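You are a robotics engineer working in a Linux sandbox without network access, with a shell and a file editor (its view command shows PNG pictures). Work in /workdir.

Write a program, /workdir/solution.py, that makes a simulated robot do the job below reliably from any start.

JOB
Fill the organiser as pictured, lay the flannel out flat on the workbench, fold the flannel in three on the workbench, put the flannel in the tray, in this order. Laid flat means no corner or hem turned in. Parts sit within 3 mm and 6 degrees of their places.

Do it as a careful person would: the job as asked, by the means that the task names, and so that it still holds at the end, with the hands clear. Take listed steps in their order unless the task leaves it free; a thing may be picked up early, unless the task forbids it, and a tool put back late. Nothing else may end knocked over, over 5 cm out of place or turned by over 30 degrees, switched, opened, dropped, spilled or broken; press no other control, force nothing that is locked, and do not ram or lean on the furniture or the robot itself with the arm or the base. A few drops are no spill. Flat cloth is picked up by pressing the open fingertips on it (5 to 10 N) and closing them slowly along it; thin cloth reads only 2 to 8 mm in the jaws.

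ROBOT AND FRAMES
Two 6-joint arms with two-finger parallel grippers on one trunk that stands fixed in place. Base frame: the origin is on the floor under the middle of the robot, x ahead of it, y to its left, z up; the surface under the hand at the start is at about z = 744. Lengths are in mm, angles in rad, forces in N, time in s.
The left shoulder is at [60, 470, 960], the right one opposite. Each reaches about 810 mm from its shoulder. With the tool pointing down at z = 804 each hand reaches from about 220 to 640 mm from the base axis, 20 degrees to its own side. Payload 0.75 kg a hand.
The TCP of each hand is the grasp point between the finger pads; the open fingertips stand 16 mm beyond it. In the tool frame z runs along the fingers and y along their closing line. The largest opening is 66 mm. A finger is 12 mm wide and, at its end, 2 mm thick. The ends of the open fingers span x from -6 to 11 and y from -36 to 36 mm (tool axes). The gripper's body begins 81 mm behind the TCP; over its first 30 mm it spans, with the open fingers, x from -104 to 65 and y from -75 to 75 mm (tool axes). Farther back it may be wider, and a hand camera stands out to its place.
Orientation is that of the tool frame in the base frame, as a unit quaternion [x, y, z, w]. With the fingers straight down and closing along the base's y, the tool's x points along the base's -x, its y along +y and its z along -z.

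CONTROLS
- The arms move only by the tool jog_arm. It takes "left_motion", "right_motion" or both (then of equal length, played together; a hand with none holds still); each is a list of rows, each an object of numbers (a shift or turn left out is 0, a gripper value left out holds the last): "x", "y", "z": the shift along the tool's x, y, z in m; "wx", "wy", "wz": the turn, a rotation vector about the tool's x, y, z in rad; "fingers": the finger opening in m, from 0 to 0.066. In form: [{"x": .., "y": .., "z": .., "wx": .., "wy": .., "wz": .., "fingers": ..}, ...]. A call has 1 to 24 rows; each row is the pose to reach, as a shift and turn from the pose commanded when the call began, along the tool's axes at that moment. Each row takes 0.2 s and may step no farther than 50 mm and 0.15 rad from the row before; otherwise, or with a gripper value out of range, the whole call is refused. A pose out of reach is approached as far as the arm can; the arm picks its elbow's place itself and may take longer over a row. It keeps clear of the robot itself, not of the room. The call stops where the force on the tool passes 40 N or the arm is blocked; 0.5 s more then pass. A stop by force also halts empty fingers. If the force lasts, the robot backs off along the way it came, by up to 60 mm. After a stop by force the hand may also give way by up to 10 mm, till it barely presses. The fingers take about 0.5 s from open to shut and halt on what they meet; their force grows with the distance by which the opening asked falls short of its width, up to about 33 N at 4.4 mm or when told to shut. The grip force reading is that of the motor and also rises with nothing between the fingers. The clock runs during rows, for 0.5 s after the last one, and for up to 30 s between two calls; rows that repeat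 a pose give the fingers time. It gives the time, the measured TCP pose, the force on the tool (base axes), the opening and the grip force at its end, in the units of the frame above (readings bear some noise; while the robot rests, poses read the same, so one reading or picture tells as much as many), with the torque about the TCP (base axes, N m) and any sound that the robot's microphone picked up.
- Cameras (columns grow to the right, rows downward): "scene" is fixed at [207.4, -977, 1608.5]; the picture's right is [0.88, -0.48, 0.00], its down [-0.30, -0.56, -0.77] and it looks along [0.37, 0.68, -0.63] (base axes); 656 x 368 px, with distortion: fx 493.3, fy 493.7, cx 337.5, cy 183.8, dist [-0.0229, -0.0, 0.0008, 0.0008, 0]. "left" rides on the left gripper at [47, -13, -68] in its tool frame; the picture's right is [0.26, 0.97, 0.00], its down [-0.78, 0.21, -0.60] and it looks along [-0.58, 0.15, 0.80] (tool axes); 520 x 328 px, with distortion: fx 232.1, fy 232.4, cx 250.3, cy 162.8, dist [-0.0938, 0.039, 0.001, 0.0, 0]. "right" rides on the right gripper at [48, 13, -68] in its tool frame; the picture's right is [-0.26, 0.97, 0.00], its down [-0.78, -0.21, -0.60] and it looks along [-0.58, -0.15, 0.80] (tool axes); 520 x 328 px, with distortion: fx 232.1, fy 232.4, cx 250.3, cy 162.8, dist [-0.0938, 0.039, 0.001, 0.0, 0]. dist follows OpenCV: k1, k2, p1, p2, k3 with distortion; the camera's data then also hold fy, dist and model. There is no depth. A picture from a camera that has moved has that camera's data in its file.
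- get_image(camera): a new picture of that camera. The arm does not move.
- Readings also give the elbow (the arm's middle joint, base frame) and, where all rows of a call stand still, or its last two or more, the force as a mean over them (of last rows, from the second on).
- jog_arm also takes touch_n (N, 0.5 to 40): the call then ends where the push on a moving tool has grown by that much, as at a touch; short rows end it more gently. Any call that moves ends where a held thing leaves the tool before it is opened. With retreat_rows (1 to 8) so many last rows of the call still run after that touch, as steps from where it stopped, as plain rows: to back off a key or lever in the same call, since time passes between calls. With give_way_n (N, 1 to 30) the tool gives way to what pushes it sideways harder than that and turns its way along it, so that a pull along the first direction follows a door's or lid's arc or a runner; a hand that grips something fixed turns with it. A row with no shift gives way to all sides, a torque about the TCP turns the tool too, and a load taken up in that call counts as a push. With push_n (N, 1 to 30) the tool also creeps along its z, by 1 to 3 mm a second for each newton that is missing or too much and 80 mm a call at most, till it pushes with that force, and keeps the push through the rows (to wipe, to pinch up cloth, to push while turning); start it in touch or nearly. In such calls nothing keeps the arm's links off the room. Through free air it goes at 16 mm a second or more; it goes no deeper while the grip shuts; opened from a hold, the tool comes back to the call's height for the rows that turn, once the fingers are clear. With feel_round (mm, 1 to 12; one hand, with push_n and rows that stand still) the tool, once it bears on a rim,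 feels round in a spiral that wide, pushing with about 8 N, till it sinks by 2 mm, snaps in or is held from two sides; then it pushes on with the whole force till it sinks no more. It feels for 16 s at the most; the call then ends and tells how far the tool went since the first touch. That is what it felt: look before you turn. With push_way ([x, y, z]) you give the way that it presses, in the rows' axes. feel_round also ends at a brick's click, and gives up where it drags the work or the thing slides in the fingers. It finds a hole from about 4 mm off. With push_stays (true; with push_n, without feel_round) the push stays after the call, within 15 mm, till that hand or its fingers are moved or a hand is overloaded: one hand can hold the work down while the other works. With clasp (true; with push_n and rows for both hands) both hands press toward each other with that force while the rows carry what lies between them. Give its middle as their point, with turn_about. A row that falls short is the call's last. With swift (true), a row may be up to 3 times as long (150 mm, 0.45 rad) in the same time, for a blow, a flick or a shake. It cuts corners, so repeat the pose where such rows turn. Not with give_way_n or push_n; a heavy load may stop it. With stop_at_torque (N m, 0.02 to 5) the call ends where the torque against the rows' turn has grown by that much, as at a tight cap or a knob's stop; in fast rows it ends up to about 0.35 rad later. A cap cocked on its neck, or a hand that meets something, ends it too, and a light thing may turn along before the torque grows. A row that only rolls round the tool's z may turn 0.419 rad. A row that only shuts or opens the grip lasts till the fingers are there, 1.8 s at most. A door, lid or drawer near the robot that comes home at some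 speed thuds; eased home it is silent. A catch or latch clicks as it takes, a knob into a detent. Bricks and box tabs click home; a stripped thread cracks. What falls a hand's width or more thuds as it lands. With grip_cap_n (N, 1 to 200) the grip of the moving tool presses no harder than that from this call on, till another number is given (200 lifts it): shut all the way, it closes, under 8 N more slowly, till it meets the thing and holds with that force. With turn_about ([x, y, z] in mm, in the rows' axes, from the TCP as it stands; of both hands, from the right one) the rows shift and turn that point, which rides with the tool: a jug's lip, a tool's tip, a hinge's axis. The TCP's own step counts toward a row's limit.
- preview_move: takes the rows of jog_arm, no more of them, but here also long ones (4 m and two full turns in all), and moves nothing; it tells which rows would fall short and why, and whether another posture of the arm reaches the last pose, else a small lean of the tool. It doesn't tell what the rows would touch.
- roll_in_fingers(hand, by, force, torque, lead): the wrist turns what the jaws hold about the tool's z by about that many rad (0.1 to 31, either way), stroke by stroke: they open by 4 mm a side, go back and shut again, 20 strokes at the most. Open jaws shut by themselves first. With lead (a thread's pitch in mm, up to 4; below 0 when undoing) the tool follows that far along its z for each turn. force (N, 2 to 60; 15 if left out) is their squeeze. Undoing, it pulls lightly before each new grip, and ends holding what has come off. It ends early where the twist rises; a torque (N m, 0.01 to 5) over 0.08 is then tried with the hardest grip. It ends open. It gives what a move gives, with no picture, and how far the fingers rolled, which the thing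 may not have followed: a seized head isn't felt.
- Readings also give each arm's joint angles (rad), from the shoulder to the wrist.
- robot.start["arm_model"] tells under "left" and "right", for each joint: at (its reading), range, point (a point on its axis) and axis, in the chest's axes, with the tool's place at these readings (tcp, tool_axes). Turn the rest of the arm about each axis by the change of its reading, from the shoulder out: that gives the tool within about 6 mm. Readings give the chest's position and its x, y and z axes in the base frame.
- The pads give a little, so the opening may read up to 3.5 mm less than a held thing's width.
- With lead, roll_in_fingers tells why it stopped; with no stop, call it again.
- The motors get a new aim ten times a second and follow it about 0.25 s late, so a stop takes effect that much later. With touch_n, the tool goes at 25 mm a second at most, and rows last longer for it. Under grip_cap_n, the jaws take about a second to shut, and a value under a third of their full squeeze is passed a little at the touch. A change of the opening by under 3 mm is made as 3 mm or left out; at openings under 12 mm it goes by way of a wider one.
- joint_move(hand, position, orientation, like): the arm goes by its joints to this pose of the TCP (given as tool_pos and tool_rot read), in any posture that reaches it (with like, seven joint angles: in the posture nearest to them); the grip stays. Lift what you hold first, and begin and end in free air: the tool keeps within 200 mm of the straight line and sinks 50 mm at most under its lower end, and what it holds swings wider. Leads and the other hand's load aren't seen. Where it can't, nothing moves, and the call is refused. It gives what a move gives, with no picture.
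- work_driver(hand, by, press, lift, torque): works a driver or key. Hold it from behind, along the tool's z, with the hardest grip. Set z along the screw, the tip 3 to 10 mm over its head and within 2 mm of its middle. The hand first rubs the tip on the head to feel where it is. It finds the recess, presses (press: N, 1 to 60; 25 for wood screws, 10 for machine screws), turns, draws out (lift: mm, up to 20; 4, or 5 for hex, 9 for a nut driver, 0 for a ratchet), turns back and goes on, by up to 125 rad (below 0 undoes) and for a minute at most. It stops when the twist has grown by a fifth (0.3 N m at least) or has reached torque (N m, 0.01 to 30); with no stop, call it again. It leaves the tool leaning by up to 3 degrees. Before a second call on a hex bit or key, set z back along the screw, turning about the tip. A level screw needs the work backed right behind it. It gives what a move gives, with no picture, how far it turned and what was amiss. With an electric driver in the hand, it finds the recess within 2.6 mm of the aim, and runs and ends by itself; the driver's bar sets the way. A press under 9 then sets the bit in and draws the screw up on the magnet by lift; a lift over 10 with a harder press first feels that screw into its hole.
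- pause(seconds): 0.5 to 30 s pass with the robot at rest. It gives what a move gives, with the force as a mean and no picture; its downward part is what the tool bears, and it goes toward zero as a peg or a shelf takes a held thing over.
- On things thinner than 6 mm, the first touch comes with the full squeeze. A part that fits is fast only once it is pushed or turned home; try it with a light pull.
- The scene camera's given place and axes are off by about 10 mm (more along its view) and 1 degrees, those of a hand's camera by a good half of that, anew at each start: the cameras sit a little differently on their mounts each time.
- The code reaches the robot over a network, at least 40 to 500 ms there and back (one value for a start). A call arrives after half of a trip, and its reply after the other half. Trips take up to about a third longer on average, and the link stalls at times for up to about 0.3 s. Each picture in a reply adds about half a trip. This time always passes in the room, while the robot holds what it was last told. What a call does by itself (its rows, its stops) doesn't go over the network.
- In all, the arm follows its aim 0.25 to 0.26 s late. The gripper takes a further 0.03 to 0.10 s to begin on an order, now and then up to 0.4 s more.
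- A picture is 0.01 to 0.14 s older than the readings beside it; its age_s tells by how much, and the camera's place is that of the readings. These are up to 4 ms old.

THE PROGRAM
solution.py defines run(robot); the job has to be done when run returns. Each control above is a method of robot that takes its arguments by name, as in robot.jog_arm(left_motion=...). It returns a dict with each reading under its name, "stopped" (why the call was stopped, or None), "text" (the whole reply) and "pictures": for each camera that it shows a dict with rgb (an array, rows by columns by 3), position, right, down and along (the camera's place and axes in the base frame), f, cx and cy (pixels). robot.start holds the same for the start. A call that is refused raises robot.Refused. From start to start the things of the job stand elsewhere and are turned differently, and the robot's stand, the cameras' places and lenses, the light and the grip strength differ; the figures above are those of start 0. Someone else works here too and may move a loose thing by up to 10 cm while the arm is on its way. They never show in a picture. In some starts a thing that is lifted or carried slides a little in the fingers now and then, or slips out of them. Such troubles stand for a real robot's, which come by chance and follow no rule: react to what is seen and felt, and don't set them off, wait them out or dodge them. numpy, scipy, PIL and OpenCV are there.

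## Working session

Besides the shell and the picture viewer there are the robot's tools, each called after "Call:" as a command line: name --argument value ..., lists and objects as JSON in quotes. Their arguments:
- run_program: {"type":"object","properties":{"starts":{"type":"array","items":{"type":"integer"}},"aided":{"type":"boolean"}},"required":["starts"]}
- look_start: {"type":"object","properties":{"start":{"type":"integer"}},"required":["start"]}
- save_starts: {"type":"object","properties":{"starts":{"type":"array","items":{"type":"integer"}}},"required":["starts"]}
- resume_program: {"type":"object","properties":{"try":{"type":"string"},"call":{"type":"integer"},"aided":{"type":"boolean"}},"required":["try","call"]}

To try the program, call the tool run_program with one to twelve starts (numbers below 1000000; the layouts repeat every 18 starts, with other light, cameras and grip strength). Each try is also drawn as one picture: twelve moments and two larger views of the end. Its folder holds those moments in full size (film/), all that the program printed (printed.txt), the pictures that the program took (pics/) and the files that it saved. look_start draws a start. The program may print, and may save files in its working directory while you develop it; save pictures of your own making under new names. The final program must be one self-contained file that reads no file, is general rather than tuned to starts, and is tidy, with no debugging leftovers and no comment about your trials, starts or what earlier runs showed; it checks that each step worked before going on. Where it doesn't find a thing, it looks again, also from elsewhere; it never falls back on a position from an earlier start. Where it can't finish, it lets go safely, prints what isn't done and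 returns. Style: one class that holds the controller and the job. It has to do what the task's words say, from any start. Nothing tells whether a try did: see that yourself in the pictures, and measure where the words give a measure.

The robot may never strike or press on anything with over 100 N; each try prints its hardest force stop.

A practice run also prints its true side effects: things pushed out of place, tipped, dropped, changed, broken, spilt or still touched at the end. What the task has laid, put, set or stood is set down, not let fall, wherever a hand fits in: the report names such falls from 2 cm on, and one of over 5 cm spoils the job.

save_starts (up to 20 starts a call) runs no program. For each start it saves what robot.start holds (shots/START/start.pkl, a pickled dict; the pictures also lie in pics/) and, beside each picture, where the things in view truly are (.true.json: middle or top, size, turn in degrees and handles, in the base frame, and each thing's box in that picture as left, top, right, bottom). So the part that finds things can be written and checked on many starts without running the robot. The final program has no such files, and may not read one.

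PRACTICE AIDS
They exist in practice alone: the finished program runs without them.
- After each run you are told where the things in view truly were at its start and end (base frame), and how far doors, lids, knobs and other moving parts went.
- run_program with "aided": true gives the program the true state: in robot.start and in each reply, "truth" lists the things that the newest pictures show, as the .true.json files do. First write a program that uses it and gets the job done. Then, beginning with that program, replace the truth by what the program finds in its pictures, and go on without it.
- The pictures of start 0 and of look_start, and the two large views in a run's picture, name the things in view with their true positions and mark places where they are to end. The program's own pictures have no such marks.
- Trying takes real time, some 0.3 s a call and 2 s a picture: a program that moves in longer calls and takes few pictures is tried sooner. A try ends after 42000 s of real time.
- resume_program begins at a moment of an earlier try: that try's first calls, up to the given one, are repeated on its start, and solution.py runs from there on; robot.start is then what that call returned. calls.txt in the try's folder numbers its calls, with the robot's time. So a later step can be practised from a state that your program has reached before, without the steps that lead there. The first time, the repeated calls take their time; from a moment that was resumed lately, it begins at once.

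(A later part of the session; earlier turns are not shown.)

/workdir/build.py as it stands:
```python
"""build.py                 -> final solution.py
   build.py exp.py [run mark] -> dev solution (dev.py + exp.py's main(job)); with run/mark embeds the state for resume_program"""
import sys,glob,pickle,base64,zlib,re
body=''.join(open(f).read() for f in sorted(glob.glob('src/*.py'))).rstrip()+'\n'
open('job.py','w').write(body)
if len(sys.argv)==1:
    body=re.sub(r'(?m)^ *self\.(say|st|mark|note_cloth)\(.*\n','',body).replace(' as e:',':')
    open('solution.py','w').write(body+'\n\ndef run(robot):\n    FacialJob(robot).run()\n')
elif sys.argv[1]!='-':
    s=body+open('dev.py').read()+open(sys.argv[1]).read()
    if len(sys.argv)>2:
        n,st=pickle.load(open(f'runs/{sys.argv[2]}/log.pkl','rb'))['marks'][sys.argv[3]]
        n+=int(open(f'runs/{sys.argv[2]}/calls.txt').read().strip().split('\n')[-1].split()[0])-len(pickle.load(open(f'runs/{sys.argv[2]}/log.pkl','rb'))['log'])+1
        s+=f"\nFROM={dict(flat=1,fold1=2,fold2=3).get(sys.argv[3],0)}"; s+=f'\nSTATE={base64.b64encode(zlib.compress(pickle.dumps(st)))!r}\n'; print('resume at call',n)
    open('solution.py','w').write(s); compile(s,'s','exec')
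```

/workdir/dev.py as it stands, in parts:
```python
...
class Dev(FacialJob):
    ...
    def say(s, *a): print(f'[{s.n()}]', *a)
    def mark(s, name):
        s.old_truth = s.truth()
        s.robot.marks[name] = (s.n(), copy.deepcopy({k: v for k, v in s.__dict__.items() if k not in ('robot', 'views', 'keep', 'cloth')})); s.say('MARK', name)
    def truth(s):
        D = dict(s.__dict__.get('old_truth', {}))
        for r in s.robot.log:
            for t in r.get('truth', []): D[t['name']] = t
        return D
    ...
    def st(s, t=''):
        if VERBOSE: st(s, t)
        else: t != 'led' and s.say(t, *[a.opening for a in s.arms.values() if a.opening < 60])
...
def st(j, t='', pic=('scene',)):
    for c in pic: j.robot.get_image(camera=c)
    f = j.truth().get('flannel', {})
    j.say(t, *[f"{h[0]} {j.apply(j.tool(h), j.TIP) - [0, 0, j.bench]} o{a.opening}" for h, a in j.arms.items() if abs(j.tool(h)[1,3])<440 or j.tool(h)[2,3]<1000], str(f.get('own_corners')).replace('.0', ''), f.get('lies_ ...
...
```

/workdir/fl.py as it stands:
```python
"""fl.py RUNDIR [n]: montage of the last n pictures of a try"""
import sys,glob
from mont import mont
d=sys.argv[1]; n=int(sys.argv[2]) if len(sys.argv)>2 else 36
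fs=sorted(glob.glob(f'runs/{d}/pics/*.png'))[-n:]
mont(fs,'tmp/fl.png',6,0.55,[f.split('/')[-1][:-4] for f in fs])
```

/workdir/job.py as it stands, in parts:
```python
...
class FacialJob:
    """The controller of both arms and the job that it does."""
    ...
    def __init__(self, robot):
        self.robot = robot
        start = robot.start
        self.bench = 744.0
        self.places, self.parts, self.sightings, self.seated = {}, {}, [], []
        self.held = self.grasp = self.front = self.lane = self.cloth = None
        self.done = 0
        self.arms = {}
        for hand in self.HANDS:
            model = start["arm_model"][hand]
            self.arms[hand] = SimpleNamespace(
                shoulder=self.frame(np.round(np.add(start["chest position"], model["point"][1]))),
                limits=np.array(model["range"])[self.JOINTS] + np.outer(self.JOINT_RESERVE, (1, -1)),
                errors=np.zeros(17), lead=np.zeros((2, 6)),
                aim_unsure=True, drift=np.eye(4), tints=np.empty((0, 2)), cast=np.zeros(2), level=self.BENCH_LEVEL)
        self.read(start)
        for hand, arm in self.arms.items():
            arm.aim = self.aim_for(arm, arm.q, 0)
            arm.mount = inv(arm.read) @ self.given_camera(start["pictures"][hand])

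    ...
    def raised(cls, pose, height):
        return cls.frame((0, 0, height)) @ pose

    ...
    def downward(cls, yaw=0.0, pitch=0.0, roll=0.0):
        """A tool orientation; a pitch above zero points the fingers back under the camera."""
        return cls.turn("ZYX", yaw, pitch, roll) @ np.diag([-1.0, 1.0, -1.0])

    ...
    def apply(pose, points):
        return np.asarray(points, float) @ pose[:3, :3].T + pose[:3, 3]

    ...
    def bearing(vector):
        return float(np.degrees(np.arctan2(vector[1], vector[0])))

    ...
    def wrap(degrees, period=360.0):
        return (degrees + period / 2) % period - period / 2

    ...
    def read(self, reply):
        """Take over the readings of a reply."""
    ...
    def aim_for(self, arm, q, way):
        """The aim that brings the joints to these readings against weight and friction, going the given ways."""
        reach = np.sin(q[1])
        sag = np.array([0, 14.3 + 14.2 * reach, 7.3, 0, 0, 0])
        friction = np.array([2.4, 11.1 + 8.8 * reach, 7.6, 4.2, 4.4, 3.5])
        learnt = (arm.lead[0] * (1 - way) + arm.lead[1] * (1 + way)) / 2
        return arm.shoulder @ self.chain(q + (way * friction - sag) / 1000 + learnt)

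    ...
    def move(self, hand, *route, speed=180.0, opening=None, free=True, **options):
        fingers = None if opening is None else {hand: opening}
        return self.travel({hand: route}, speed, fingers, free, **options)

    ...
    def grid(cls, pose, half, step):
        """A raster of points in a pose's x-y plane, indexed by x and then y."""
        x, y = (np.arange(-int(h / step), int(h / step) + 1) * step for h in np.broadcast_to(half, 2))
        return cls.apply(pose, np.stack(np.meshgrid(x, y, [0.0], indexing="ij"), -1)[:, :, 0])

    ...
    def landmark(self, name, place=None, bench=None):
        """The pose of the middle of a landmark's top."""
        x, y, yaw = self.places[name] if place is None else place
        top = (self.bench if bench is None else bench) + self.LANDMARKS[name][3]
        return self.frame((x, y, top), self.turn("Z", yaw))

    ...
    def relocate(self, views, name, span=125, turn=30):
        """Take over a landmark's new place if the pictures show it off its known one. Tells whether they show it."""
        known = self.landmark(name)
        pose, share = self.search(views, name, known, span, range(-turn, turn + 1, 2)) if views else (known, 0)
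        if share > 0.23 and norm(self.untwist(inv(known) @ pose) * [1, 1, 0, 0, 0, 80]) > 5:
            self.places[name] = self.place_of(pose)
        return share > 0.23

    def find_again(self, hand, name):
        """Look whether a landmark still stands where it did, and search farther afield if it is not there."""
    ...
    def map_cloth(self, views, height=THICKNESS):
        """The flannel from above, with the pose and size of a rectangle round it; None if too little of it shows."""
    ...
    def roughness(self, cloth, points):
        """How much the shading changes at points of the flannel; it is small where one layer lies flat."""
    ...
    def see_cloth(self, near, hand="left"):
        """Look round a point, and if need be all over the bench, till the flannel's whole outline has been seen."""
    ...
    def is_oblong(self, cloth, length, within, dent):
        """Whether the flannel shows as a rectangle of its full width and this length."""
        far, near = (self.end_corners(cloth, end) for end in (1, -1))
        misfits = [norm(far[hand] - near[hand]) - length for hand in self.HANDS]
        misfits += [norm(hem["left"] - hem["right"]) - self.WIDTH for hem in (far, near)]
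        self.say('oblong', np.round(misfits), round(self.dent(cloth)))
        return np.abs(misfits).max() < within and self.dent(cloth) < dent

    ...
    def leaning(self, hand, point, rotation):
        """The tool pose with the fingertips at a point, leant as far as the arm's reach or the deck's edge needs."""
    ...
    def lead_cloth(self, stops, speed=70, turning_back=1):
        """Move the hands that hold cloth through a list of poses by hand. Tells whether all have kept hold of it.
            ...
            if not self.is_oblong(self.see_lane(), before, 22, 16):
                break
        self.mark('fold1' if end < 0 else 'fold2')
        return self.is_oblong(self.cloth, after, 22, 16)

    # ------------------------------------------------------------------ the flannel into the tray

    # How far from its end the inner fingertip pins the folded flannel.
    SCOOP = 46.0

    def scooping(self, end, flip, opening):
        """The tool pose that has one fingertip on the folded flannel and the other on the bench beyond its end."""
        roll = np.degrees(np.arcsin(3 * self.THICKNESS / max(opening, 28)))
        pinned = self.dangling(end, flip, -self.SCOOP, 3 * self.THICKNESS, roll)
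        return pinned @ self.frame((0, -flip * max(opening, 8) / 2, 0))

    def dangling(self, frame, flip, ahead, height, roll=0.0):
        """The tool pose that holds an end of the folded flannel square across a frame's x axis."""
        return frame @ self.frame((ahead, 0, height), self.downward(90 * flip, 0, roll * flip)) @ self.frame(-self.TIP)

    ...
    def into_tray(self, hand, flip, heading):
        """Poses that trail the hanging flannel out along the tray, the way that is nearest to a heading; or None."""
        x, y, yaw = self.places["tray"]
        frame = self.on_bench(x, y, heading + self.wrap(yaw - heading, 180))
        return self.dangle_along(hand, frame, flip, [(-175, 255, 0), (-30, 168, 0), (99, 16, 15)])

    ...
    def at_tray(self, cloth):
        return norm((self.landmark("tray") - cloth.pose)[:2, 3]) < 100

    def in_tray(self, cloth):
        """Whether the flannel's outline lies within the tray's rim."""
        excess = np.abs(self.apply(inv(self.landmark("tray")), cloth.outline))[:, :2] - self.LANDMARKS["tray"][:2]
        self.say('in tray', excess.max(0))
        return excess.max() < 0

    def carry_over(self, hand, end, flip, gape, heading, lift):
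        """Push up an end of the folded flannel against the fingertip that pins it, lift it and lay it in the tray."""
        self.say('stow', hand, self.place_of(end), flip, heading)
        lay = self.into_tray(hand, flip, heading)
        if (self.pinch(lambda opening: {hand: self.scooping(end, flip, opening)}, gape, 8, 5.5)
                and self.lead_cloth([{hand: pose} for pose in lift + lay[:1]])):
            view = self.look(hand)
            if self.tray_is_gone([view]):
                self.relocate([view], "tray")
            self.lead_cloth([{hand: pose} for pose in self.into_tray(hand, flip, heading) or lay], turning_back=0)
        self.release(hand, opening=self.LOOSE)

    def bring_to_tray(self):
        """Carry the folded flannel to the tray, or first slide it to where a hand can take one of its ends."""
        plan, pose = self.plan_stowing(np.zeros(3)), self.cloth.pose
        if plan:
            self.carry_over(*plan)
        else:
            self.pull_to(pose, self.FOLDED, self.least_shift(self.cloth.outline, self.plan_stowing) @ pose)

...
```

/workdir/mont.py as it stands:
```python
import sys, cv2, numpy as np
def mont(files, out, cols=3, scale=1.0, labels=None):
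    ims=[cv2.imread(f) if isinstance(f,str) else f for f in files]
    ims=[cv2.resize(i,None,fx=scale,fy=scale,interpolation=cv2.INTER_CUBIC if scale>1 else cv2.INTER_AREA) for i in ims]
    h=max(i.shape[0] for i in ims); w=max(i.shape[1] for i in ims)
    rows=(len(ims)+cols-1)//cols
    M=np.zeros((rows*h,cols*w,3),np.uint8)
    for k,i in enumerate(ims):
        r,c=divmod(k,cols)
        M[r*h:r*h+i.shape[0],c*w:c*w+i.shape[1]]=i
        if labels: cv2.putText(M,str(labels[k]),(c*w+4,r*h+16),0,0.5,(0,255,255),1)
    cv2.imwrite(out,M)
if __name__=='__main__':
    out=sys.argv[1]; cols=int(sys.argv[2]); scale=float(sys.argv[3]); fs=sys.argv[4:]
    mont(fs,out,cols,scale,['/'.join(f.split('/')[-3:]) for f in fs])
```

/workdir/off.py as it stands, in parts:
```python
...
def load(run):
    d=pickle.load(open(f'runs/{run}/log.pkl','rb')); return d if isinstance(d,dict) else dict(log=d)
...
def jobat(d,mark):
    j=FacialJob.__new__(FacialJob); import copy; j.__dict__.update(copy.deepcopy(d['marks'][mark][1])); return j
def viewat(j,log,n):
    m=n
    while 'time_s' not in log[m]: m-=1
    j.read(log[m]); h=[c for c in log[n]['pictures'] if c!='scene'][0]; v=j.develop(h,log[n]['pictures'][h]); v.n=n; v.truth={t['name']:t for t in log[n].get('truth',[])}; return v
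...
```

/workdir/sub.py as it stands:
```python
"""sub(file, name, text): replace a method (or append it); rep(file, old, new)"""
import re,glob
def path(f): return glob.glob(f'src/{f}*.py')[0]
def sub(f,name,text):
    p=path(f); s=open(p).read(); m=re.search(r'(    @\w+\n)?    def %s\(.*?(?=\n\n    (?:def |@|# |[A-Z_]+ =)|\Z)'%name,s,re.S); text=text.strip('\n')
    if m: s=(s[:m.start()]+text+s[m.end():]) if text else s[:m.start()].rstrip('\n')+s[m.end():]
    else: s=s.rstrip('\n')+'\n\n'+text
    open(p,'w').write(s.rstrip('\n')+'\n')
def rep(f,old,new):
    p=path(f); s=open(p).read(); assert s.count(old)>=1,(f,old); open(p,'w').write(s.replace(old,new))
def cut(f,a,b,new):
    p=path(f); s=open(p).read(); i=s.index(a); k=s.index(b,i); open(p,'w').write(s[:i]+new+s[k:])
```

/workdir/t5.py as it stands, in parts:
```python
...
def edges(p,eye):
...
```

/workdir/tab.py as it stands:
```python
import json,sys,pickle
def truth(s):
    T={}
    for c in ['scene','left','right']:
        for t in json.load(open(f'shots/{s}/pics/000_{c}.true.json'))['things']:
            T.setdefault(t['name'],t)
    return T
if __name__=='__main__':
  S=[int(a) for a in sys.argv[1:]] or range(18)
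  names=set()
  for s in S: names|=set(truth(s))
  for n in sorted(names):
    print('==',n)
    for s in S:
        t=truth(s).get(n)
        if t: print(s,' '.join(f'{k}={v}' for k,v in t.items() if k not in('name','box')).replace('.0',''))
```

View /workdir/tmp/fl.png

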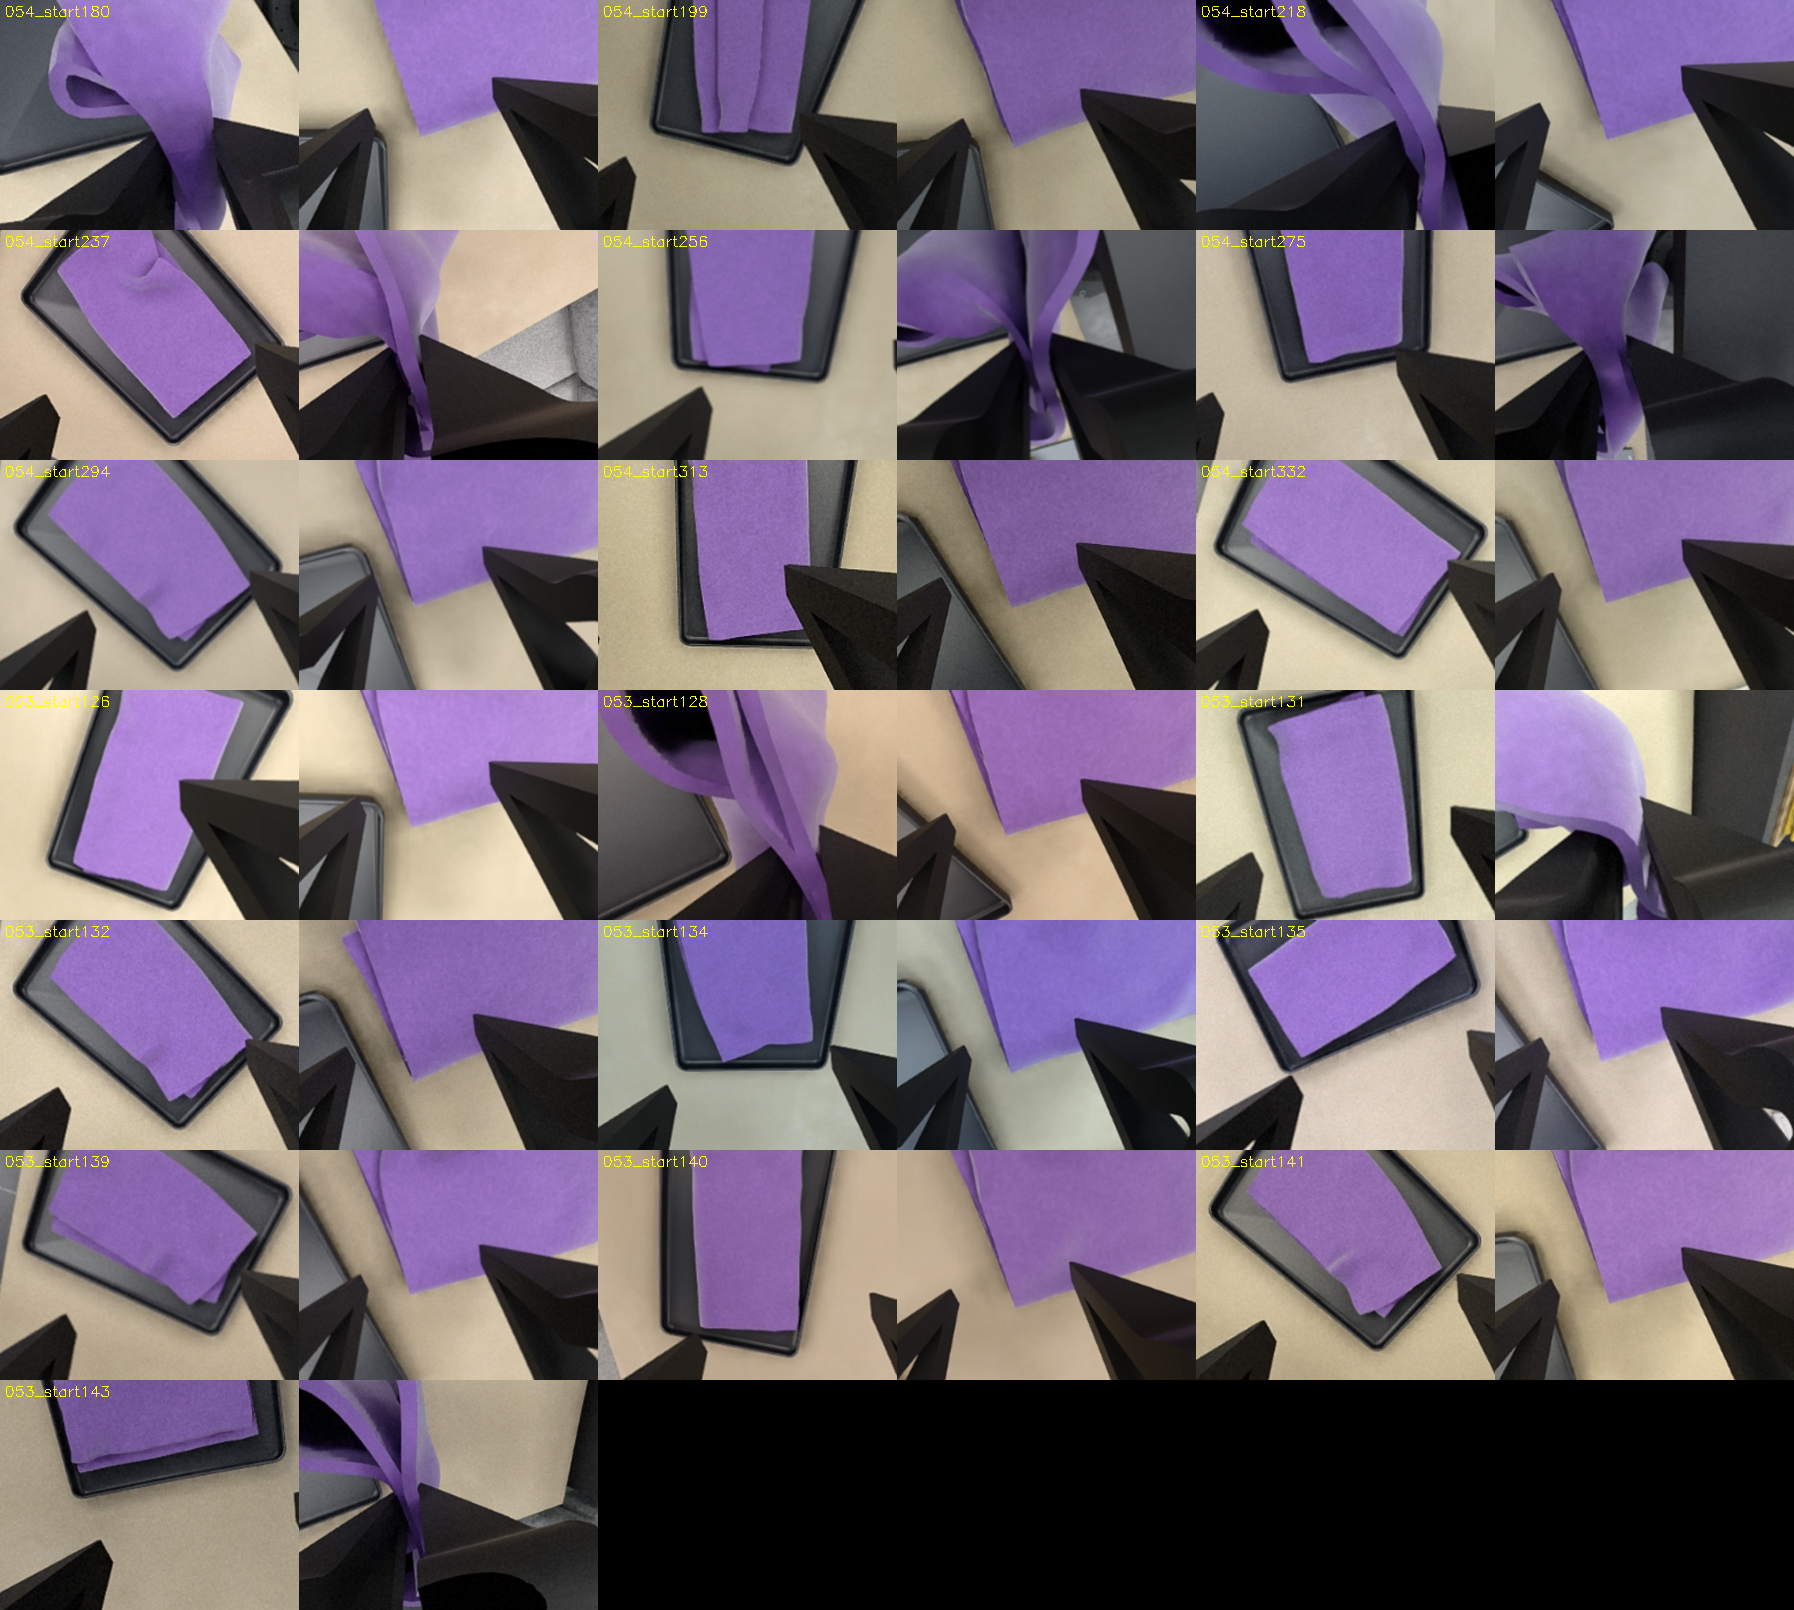

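```bash
cd /workdir && mkdir -p tmp/cl && rm -f tmp/cl.pkl && cat > t40.py <<'E'
"""t40.py RUN...: store the flannel's views of dev runs in tmp/cl"""
from off import *
import glob
for run in sorted(sum([glob.glob(f'runs/{r}*') for r in sys.argv[1:]],[])):
    run=run[5:]; d=load(run); L=d['log']
    if not d['marks']: continue
    j=jobat(d,list(d['marks'])[-1]); j.say=lambda *a:None
    for k in d['keep']:
        V=[viewat(j,L,m) for m in k[2]]; right=V[0].hand=='right'
        c=j.map_cloth(V,18.5 if right else 3)
        if c is None: continue
        kind='tray' if right else next((n for n,l in (('flat',393),('f1',268),('f2',136)) if j.is_oblong(c,l,22,16)),None)
        if kind is None: continue
        f=[v.truth['flannel'] for v in V if 'flannel' in v.truth][-1]
        for v in V: v.hues={'flannel':v.hues['flannel']}; v.truth=v.rgb=v.red=v.blue=None
        pickle.dump((run,k[0],kind,V,j.bench,f),open(f'tmp/cl/{kind}_{run}_{k[0]:04d}.pkl','wb'))
E
time python3 t40.py 043 045 046 047 049 052 053 056; cat > t41.py <<'E'
from off import *
import glob
j=FacialJob.__new__(FacialJob); j.say=lambda *a:None
kind=sys.argv[1]; H=float(sys.argv[2]); ims=[];lab=[]
for p in sorted(glob.glob(f'tmp/cl/{kind}_*')):
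    run,n,k,V,b,f=pickle.load(open(p,'rb'))
    j.bench=b; c=j.map_cloth(V,H); r=j.roughness(c,c.points)
    half=int({'tray':80,'f2':80,'f1':145,'flat':205}[kind]/2)
    G=j.grid(j.raised(c.pose,H),(2*half,138),2)
    im=j.roughness(c,G.reshape(-1,3)).reshape(G.shape[:2])
    ims.append(cv2.applyColorMap((im*10).clip(0,255).astype(np.uint8),cv2.COLORMAP_BONE)); inner=r[c.depths>24]
    ims[-1][:12]=0
    lab.append(f'{run[9:]} {100*(inner>8).mean():.0f} {100*(inner>12).mean():.0f}')
mont(ims,'tmp/fl.png',7,1.5,lab)
E
rm tmp/fl.png; python3 t41.py tray 18.5
```

```text
real	0m50.850s
user	0m51.328s
sys	0m3.752s
```

View /workdir/tmp/fl.png

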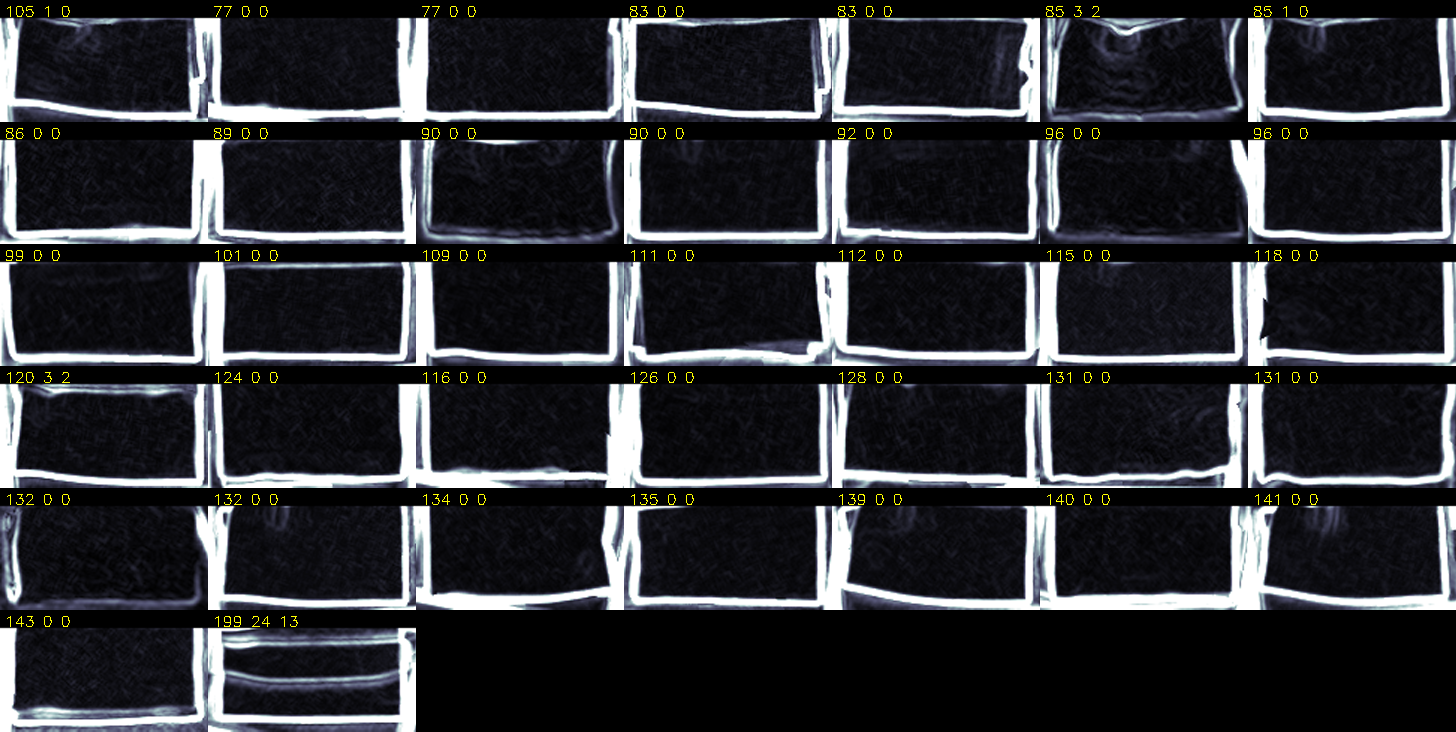

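```bash
cd /workdir && python3 t41.py f2 10 && cp tmp/fl.png tmp/f2.png && python3 t41.py f1 8 && python3 -c "
import cv2,numpy as np
a,b=cv2.imread('tmp/f2.png'),cv2.imread('tmp/fl.png'); m=np.vstack([a,b]); cv2.imwrite('tmp/fl.png',cv2.resize(m,None,fx=.8,fy=.8,interpolation=cv2.INTER_AREA))"
```

```text
(no output)
```

View /workdir/tmp/fl.png

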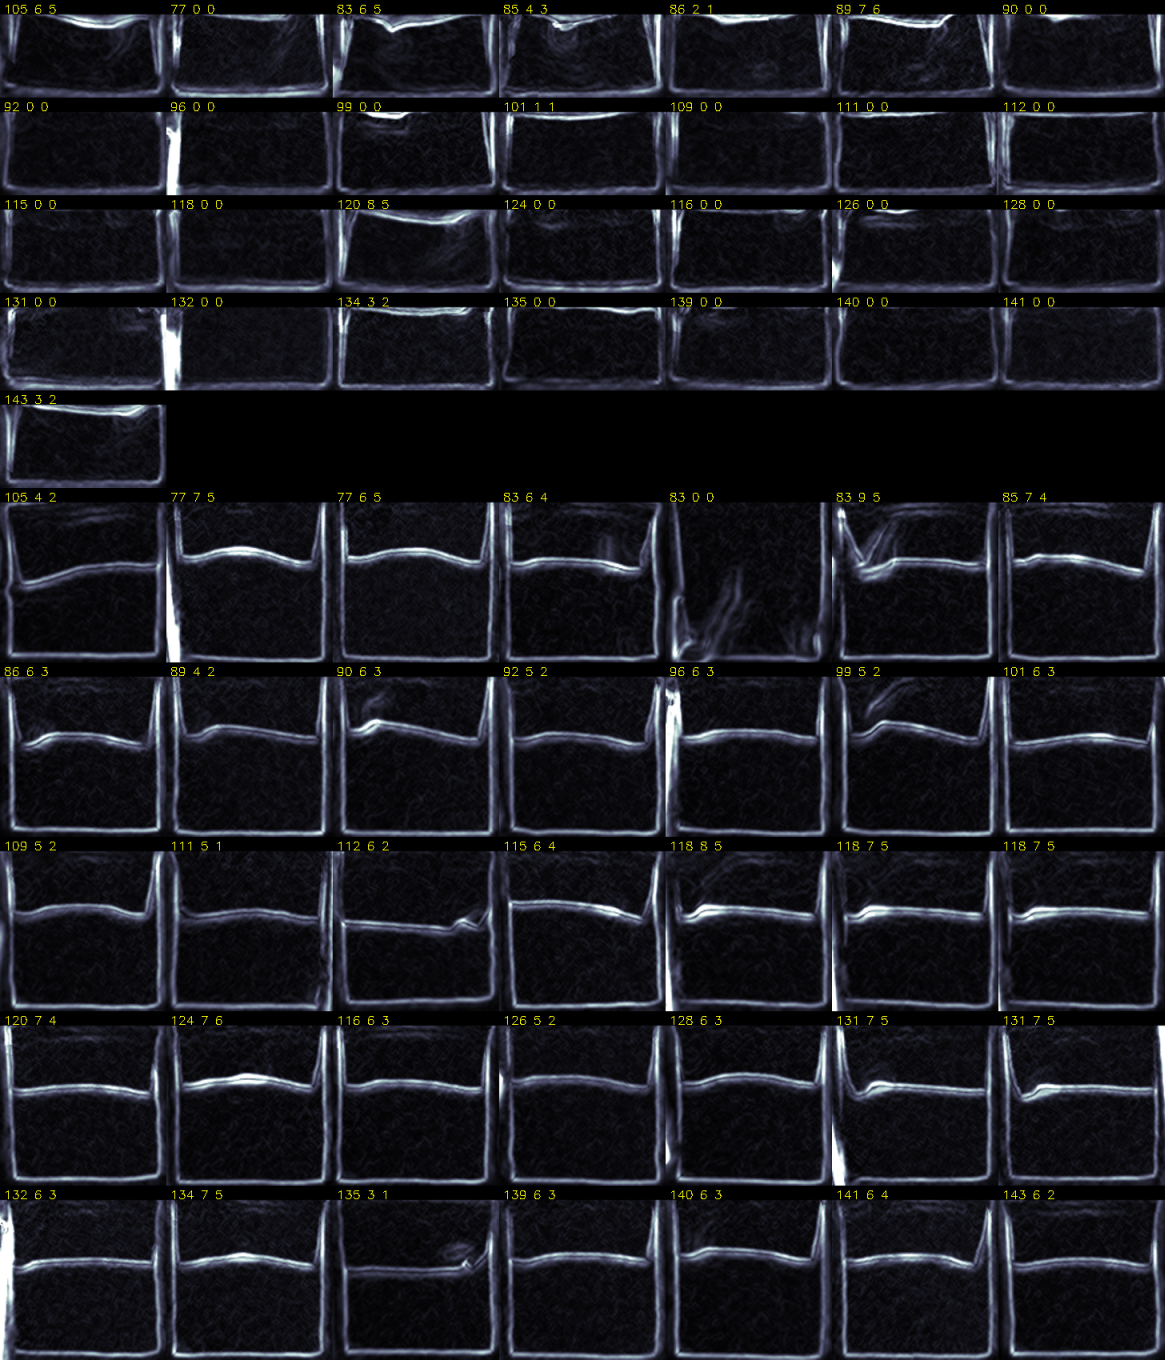

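```bash
cd /workdir && python3 - <<'E'
from sub import *
rep('05_init','self.held = self.grasp = self.front = self.lane = self.cloth = None','self.held = self.grasp = self.front = self.lane = self.cloth = self.flap = None')
rep('85_tray','''            self.lead_cloth([{hand: pose} for pose in self.into_tray(hand, flip, heading) or lay], turning_back=0)
''','''            self.lead_cloth([{hand: pose} for pose in self.into_tray(hand, flip, heading) or lay], turning_back=0)
            self.flap = (lay[-1] @ inv(lift[0]))[:3, :3] @ self.flap
''')
rep('85_tray','''    SCOOP = 46.0
''','''    SCOOP = 46.0
    # The height over the bench at which the fingertips brush the folded flannel in the tray.
    BRUSHING = 20.0
''')
rep('85_tray','''    def carry_over(''','''    def is_smooth(self, cloth):
        """Whether no hem or ridge shows on the folded flannel, away from its edges."""
        self.say('ridges', round(100 * np.mean(self.roughness(cloth, cloth.points[cloth.depths > 24]) > 8)))
        return np.mean(self.roughness(cloth, cloth.points[cloth.depths > 24]) > 8) < 0.05

    def carry_over(''')
sub('85_tray','stow','''    def brush_flap(self):
        """Brush the top flap of the flannel in the tray shut, from its fold to its hem."""
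        pose = self.cloth.pose
        way = np.sign(pose[:3, 0] @ self.flap)
        rotation = self.downward(self.wrap(self.bearing(pose[:, 0]) - 45, 180) + 45)
        for y in (0, -70, 70):
            points = self.apply(pose, [(way * x, y, self.BRUSHING) for x in np.linspace(-54, 66, 4)])
            poses = [self.leaning("right", point, rotation) for point in points]
            self.move("right", self.raised(poses[0], 45), opening=self.WIDE)
            self.move("right", *poses, self.raised(poses[-1], 45), speed=60, free=False)
            self.st('brushed')

    def see_folded(self):
        """Look at the folded flannel in or beside the tray."""
        cloth = self.see_cloth((self.landmark("tray") + self.cloth.pose)[:3, 3] / 2, "right")
        self.relocate(cloth.views, "tray")
        if self.at_tray(cloth):
            self.cloth = self.map_cloth(cloth.views, self.LANDMARKS["tray"][3])
        return self.cloth

    def stow(self):
        """Put the folded flannel in the tray, again if it lands untidily. Tells whether it lies there, still folded."""
        self.flap = -self.cloth.pose[:3, 0]
        for _ in range(6):
            self.find_again("right", "tray")
            self.bring_to_tray()
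            cloth = self.see_folded()
            for _ in range(2):
                if self.at_tray(cloth) and not self.is_smooth(cloth):
                    self.brush_flap()
                    cloth = self.see_folded()
            neat = self.is_oblong(cloth, self.FOLDED, 27, 24)
            if neat and self.in_tray(cloth) or not (neat or self.at_tray(cloth)):
                return neat
        return False
''')
E
cat > e18.py <<'E'
VERBOSE=True
def main(j):
    j.read(j.robot.start)
    for a in j.arms.values(): a.aim = j.aim_for(a, a.q, 0); a.aim_unsure = True
    j.cloth=SimpleNamespace(pose=j.landmark('tray')); j.flap=np.array([0,-1.,0])
    j.is_smooth(j.see_folded()); j.brush_flap(); j.is_smooth(j.see_folded()); j.mark('x')
E
python3 build.py e18.py 055_start199 s
```

```text
resume at call 36
```

Call:
resume_program --try "054_start199" --call 433 --aided true

```text
start 199: the program ran to its end; ended at 906 s after 30 calls; force stops 0; side effects: none; picture: runs/057_start199/film.png
truly, at the start (base frame, mm): cleanser bottle middle [361.0, 408.0, 786.0], turned -180.0 degrees; rose toner flask middle [303.0, 448.0, 784.0], turned -5.0 degrees; serum dropper bottle middle [351.0, 550.0, 747.0], turned -175.0 degrees; clay mask pot middle [282.0, 377.0, 765.0], turned -84.0 degrees; mask mixing cup middle [265.0, 289.0, 763.0], turned -88.0 degrees; eye balm pot middle [244.0, 469.0, 763.0], turned 108.0 degrees; flannel middle [467.0, 99.0, 751.0], its own corners [[495.0, 8.0, 737.0], [482.0, 79.0, 737.0], [492.0, 285.0, 745.0], [614.0, 74.0, 738.0]], 41% lying open; workbench top [622.0, 66.0, 734.0], turned -84.0 degrees; facial kit board middle [397.0, 389.0, 738.0], turned -84.0 degrees; facial organiser middle [491.0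, 399.0, 755.0], turned -84.0 degrees; tray middle [507.0, -285.0, 744.0], turned -109.0 degrees; facial leaflet middle [730.0, 348.0, 866.0], turned -97.0 degrees
truly, at the end (base frame, mm): cleanser bottle middle [515.0, 468.0, 796.0], turned -82.0 degrees; rose toner flask middle [521.0, 402.0, 794.0], turned -82.0 degrees; serum dropper bottle middle [529.0, 336.0, 791.0], turned -83.0 degrees; clay mask pot middle [454.0, 461.0, 775.0], turned -82.0 degrees; mask mixing cup middle [462.0, 395.0, 773.0], turned 160.0 degrees; eye balm pot middle [469.0, 330.0, 773.0], turned -82.0 degrees; flannel middle [499.0, -365.0, 750.0], its own corners [[627.0, -355.0, 747.0], [417.0, -294.0, 751.0], [364.0, -400.0, 758.0], [587.0, -448.0, 737.0]], 35% lying open; workbench top [622.0, 66.0, 734.0], turned -84.0 degrees; cloth tray top [503.0, -305.0, 738.0], turned -106.0 degrees; facial kit board middle [397.0, 389.0, 738.0], turned -84.0 degrees; facial organiser middle [491.0, 399.0, 755.0], turned -84.0 degrees; tray middle [503.0, -305.0, 744.0], turned -106.0 degrees
```

```bash
cd /workdir && cat runs/057_start199/out.txt; python3 fl.py 057_start199 12
```

```text
[12] cloth 5 0.36 [ 500.9 -289.6   86. ] [137. 269.] [[40, -126, 17], [43, 106, 13], [1, 117, 24], [3, -121, 39]] 0.32 47
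[12] ridges 25
[15] brushed r [ 495.7 -356.8   65.8] o65.9 [[625, -276, 750], [394, -254, 747], [376, -370, 776], [616, -390, 755]] 0.39 776.0
[18] brushed r [ 564.4 -363.3   65.2] o65.9 [[628, -349, 747], [421, -251, 747], [360, -359, 765], [584, -439, 737]] 0.37 774.0
[21] brushed r [ 426.1 -349.8   65.6] o65.9 [[627, -355, 747], [417, -294, 751], [364, -400, 758], [587, -448, 737]] 0.35 780.0
[30] cloth 4 0.37 [ 499.6 -360.    77.7] [144. 272.] [[41, -127, 13], [53, 91, 17], [-62, 119, 24], [-59, -109, 3]] 0.35 48
[30] ridges 5
[30] MARK x
```

View /workdir/tmp/fl.png

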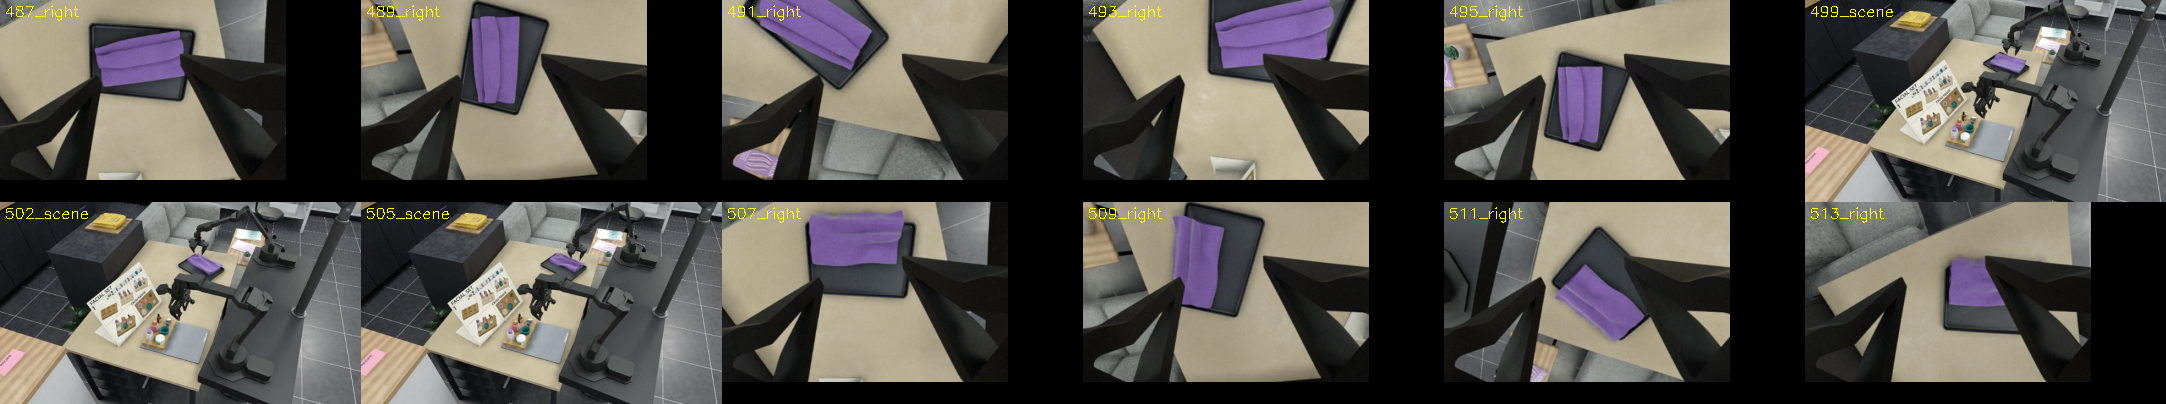

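```bash
cd /workdir && python3 - <<'E'
from sub import *
rep('85_tray','BRUSHING = 20.0','BRUSHING = 25.0')
sub('85_tray','is_smooth','''    def find_ridge(self, cloth):
        """The middle of a hem or ridge that shows on the folded flannel away from its edges, or None."""
        inner = cloth.points[cloth.depths > 24]
        rough = self.roughness(cloth, inner) > 8
        self.say('ridges', round(100 * rough.mean()))
        return inner[rough].mean(0) if rough.mean() > 0.06 else None
''')
sub('85_tray','brush_flap','''    def brush_flap(self, ridge):
        """Brush the top flap of the flannel in the tray shut, going over a ridge from the flap's fold to its hem."""
        pose = self.cloth.pose
        way, y = np.sign(pose[:3, 0] @ self.flap), np.clip(self.apply(inv(pose), ridge)[1], -70, 70)
        rotation = self.downward(self.wrap(self.bearing(pose[:, 0]) - 45, 180) + 45)
        poses = [self.leaning("right", self.apply(pose, (way * x, y, self.BRUSHING)), rotation)
                 for x in np.linspace(-54, 54, 4)]
        self.move("right", self.raised(poses[0], 45), opening=self.WIDE)
        self.move("right", *poses, self.raised(poses[-1], 45), speed=60, free=False)
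        self.st('brushed')
''')
sub('85_tray','stow','''    def stow(self):
        """Put the folded flannel in the tray, again if it lands untidily. Tells whether it lies there, still folded."""
        self.flap = -self.cloth.pose[:3, 0]
        for _ in range(6):
            self.find_again("right", "tray")
            self.bring_to_tray()
            cloth = self.see_folded()
            for _ in range(2):
                if self.at_tray(cloth) and (ridge := self.find_ridge(cloth)) is not None:
                    self.brush_flap(ridge)
                    cloth = self.see_folded()
            neat = self.is_oblong(cloth, self.FOLDED, 27, 24)
            if neat and self.in_tray(cloth) or not (neat or self.at_tray(cloth)):
                return neat
        return False
''')
E
cat > e18.py <<'E'
VERBOSE=True
def main(j):
    j.read(j.robot.start)
    for a in j.arms.values(): a.aim = j.aim_for(a, a.q, 0); a.aim_unsure = True
    j.cloth=SimpleNamespace(pose=j.landmark('tray')); j.flap=np.array([0,-1.,0])
    j.brush_flap(j.find_ridge(j.see_folded())); j.find_ridge(j.see_folded()); j.in_tray(j.cloth); j.is_oblong(j.cloth,j.FOLDED,27,24)
    j.brush_flap(j.cloth.pose[:3,3]); j.brush_flap(j.apply(j.cloth.pose,(0,70,0))); j.brush_flap(j.apply(j.cloth.pose,(0,-70,0))); j.mark('x')
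E
python3 build.py e18.py 055_start199 s
```

```text
resume at call 36
```

Call:
resume_program --try "054_start199" --call 433 --aided true

```text
start 199: the program ran to its end; ended at 908 s after 31 calls; force stops 0; side effects: none; picture: runs/058_start199/film.png
truly, at the start (base frame, mm): cleanser bottle middle [361.0, 408.0, 786.0], turned -180.0 degrees; rose toner flask middle [303.0, 448.0, 784.0], turned -5.0 degrees; serum dropper bottle middle [351.0, 550.0, 747.0], turned -175.0 degrees; clay mask pot middle [282.0, 377.0, 765.0], turned -84.0 degrees; mask mixing cup middle [265.0, 289.0, 763.0], turned -88.0 degrees; eye balm pot middle [244.0, 469.0, 763.0], turned 108.0 degrees; flannel middle [467.0, 99.0, 751.0], its own corners [[495.0, 8.0, 737.0], [482.0, 79.0, 737.0], [492.0, 285.0, 745.0], [614.0, 74.0, 738.0]], 41% lying open; workbench top [622.0, 66.0, 734.0], turned -84.0 degrees; facial kit board middle [397.0, 389.0, 738.0], turned -84.0 degrees; facial organiser middle [491.0, 399.0, 755.0], turned -84.0 degrees; tray middle [507.0, -285.0, 744.0], turned -109.0 degrees; facial leaflet middle [730.0, 348.0, 866.0], turned -97.0 degrees
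truly, at the end (base frame, mm): cleanser bottle middle [515.0, 468.0, 796.0], turned -82.0 degrees; rose toner flask middle [521.0, 402.0, 794.0], turned -82.0 degrees; serum dropper bottle middle [529.0, 336.0, 791.0], turned -83.0 degrees; clay mask pot middle [454.0, 461.0, 775.0], turned -82.0 degrees; mask mixing cup middle [462.0, 395.0, 773.0], turned 160.0 degrees; eye balm pot middle [469.0, 330.0, 773.0], turned -82.0 degrees; flannel middle [502.0, -318.0, 748.0], its own corners [[633.0, -301.0, 748.0], [397.0, -247.0, 747.0], [371.0, -375.0, 765.0], [603.0, -415.0, 741.0]], 38% lying open; workbench top [622.0, 66.0, 734.0], turned -84.0 degrees; cloth tray top [507.0, -285.0, 738.0], turned -109.0 degrees; tray middle [507.0, -285.0, 744.0], turned -109.0 degrees; facial kit board middle [397.0, 389.0, 738.0], turned -84.0 degrees; facial organiser middle [491.0, 399.0, 755.0], turned -84.0 degrees
```

```bash
cd /workdir && cat runs/058_start199/out.txt; python3 fl.py 058_start199 8
```

```text
[12] cloth 5 0.36 [ 500.8 -289.8   86.3] [137. 269.] [[40, -126, 17], [44, 106, 13], [2, 117, 24], [3, -121, 39]] 0.32 47
[12] ridges 25
[15] brushed r [ 498.  -344.7   70.7] o65.9 [[625, -267, 751], [392, -248, 747], [377, -364, 777], [616, -380, 755]] 0.38 777.0
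[22] cloth 3 0.44 [ 502.3 -305.8   86.3] [162. 272.] [[54, -124, 17], [56, 110, 13], [-61, 116, 43], [-59, -123, 21]] 0.38 45
[22] ridges 0
[22] in tray [-7.5 18.7]
[22] oblong [15. 18.  9. 14.] 15
[25] brushed r [ 498.1 -361.    70.1] o65.9 [[625, -267, 750], [392, -248, 747], [377, -364, 777], [616, -380, 755]] 0.38 777.0
[28] brushed r [ 428.9 -357.6   69.8] o65.9 [[625, -267, 750], [389, -253, 747], [380, -383, 764], [617, -379, 754]] 0.39 768.0
[31] brushed r [ 566.5 -363.6   69.2] o65.9 [[633, -301, 748], [397, -247, 747], [371, -375, 765], [603, -415, 741]] 0.38 765.0
[31] MARK x
```

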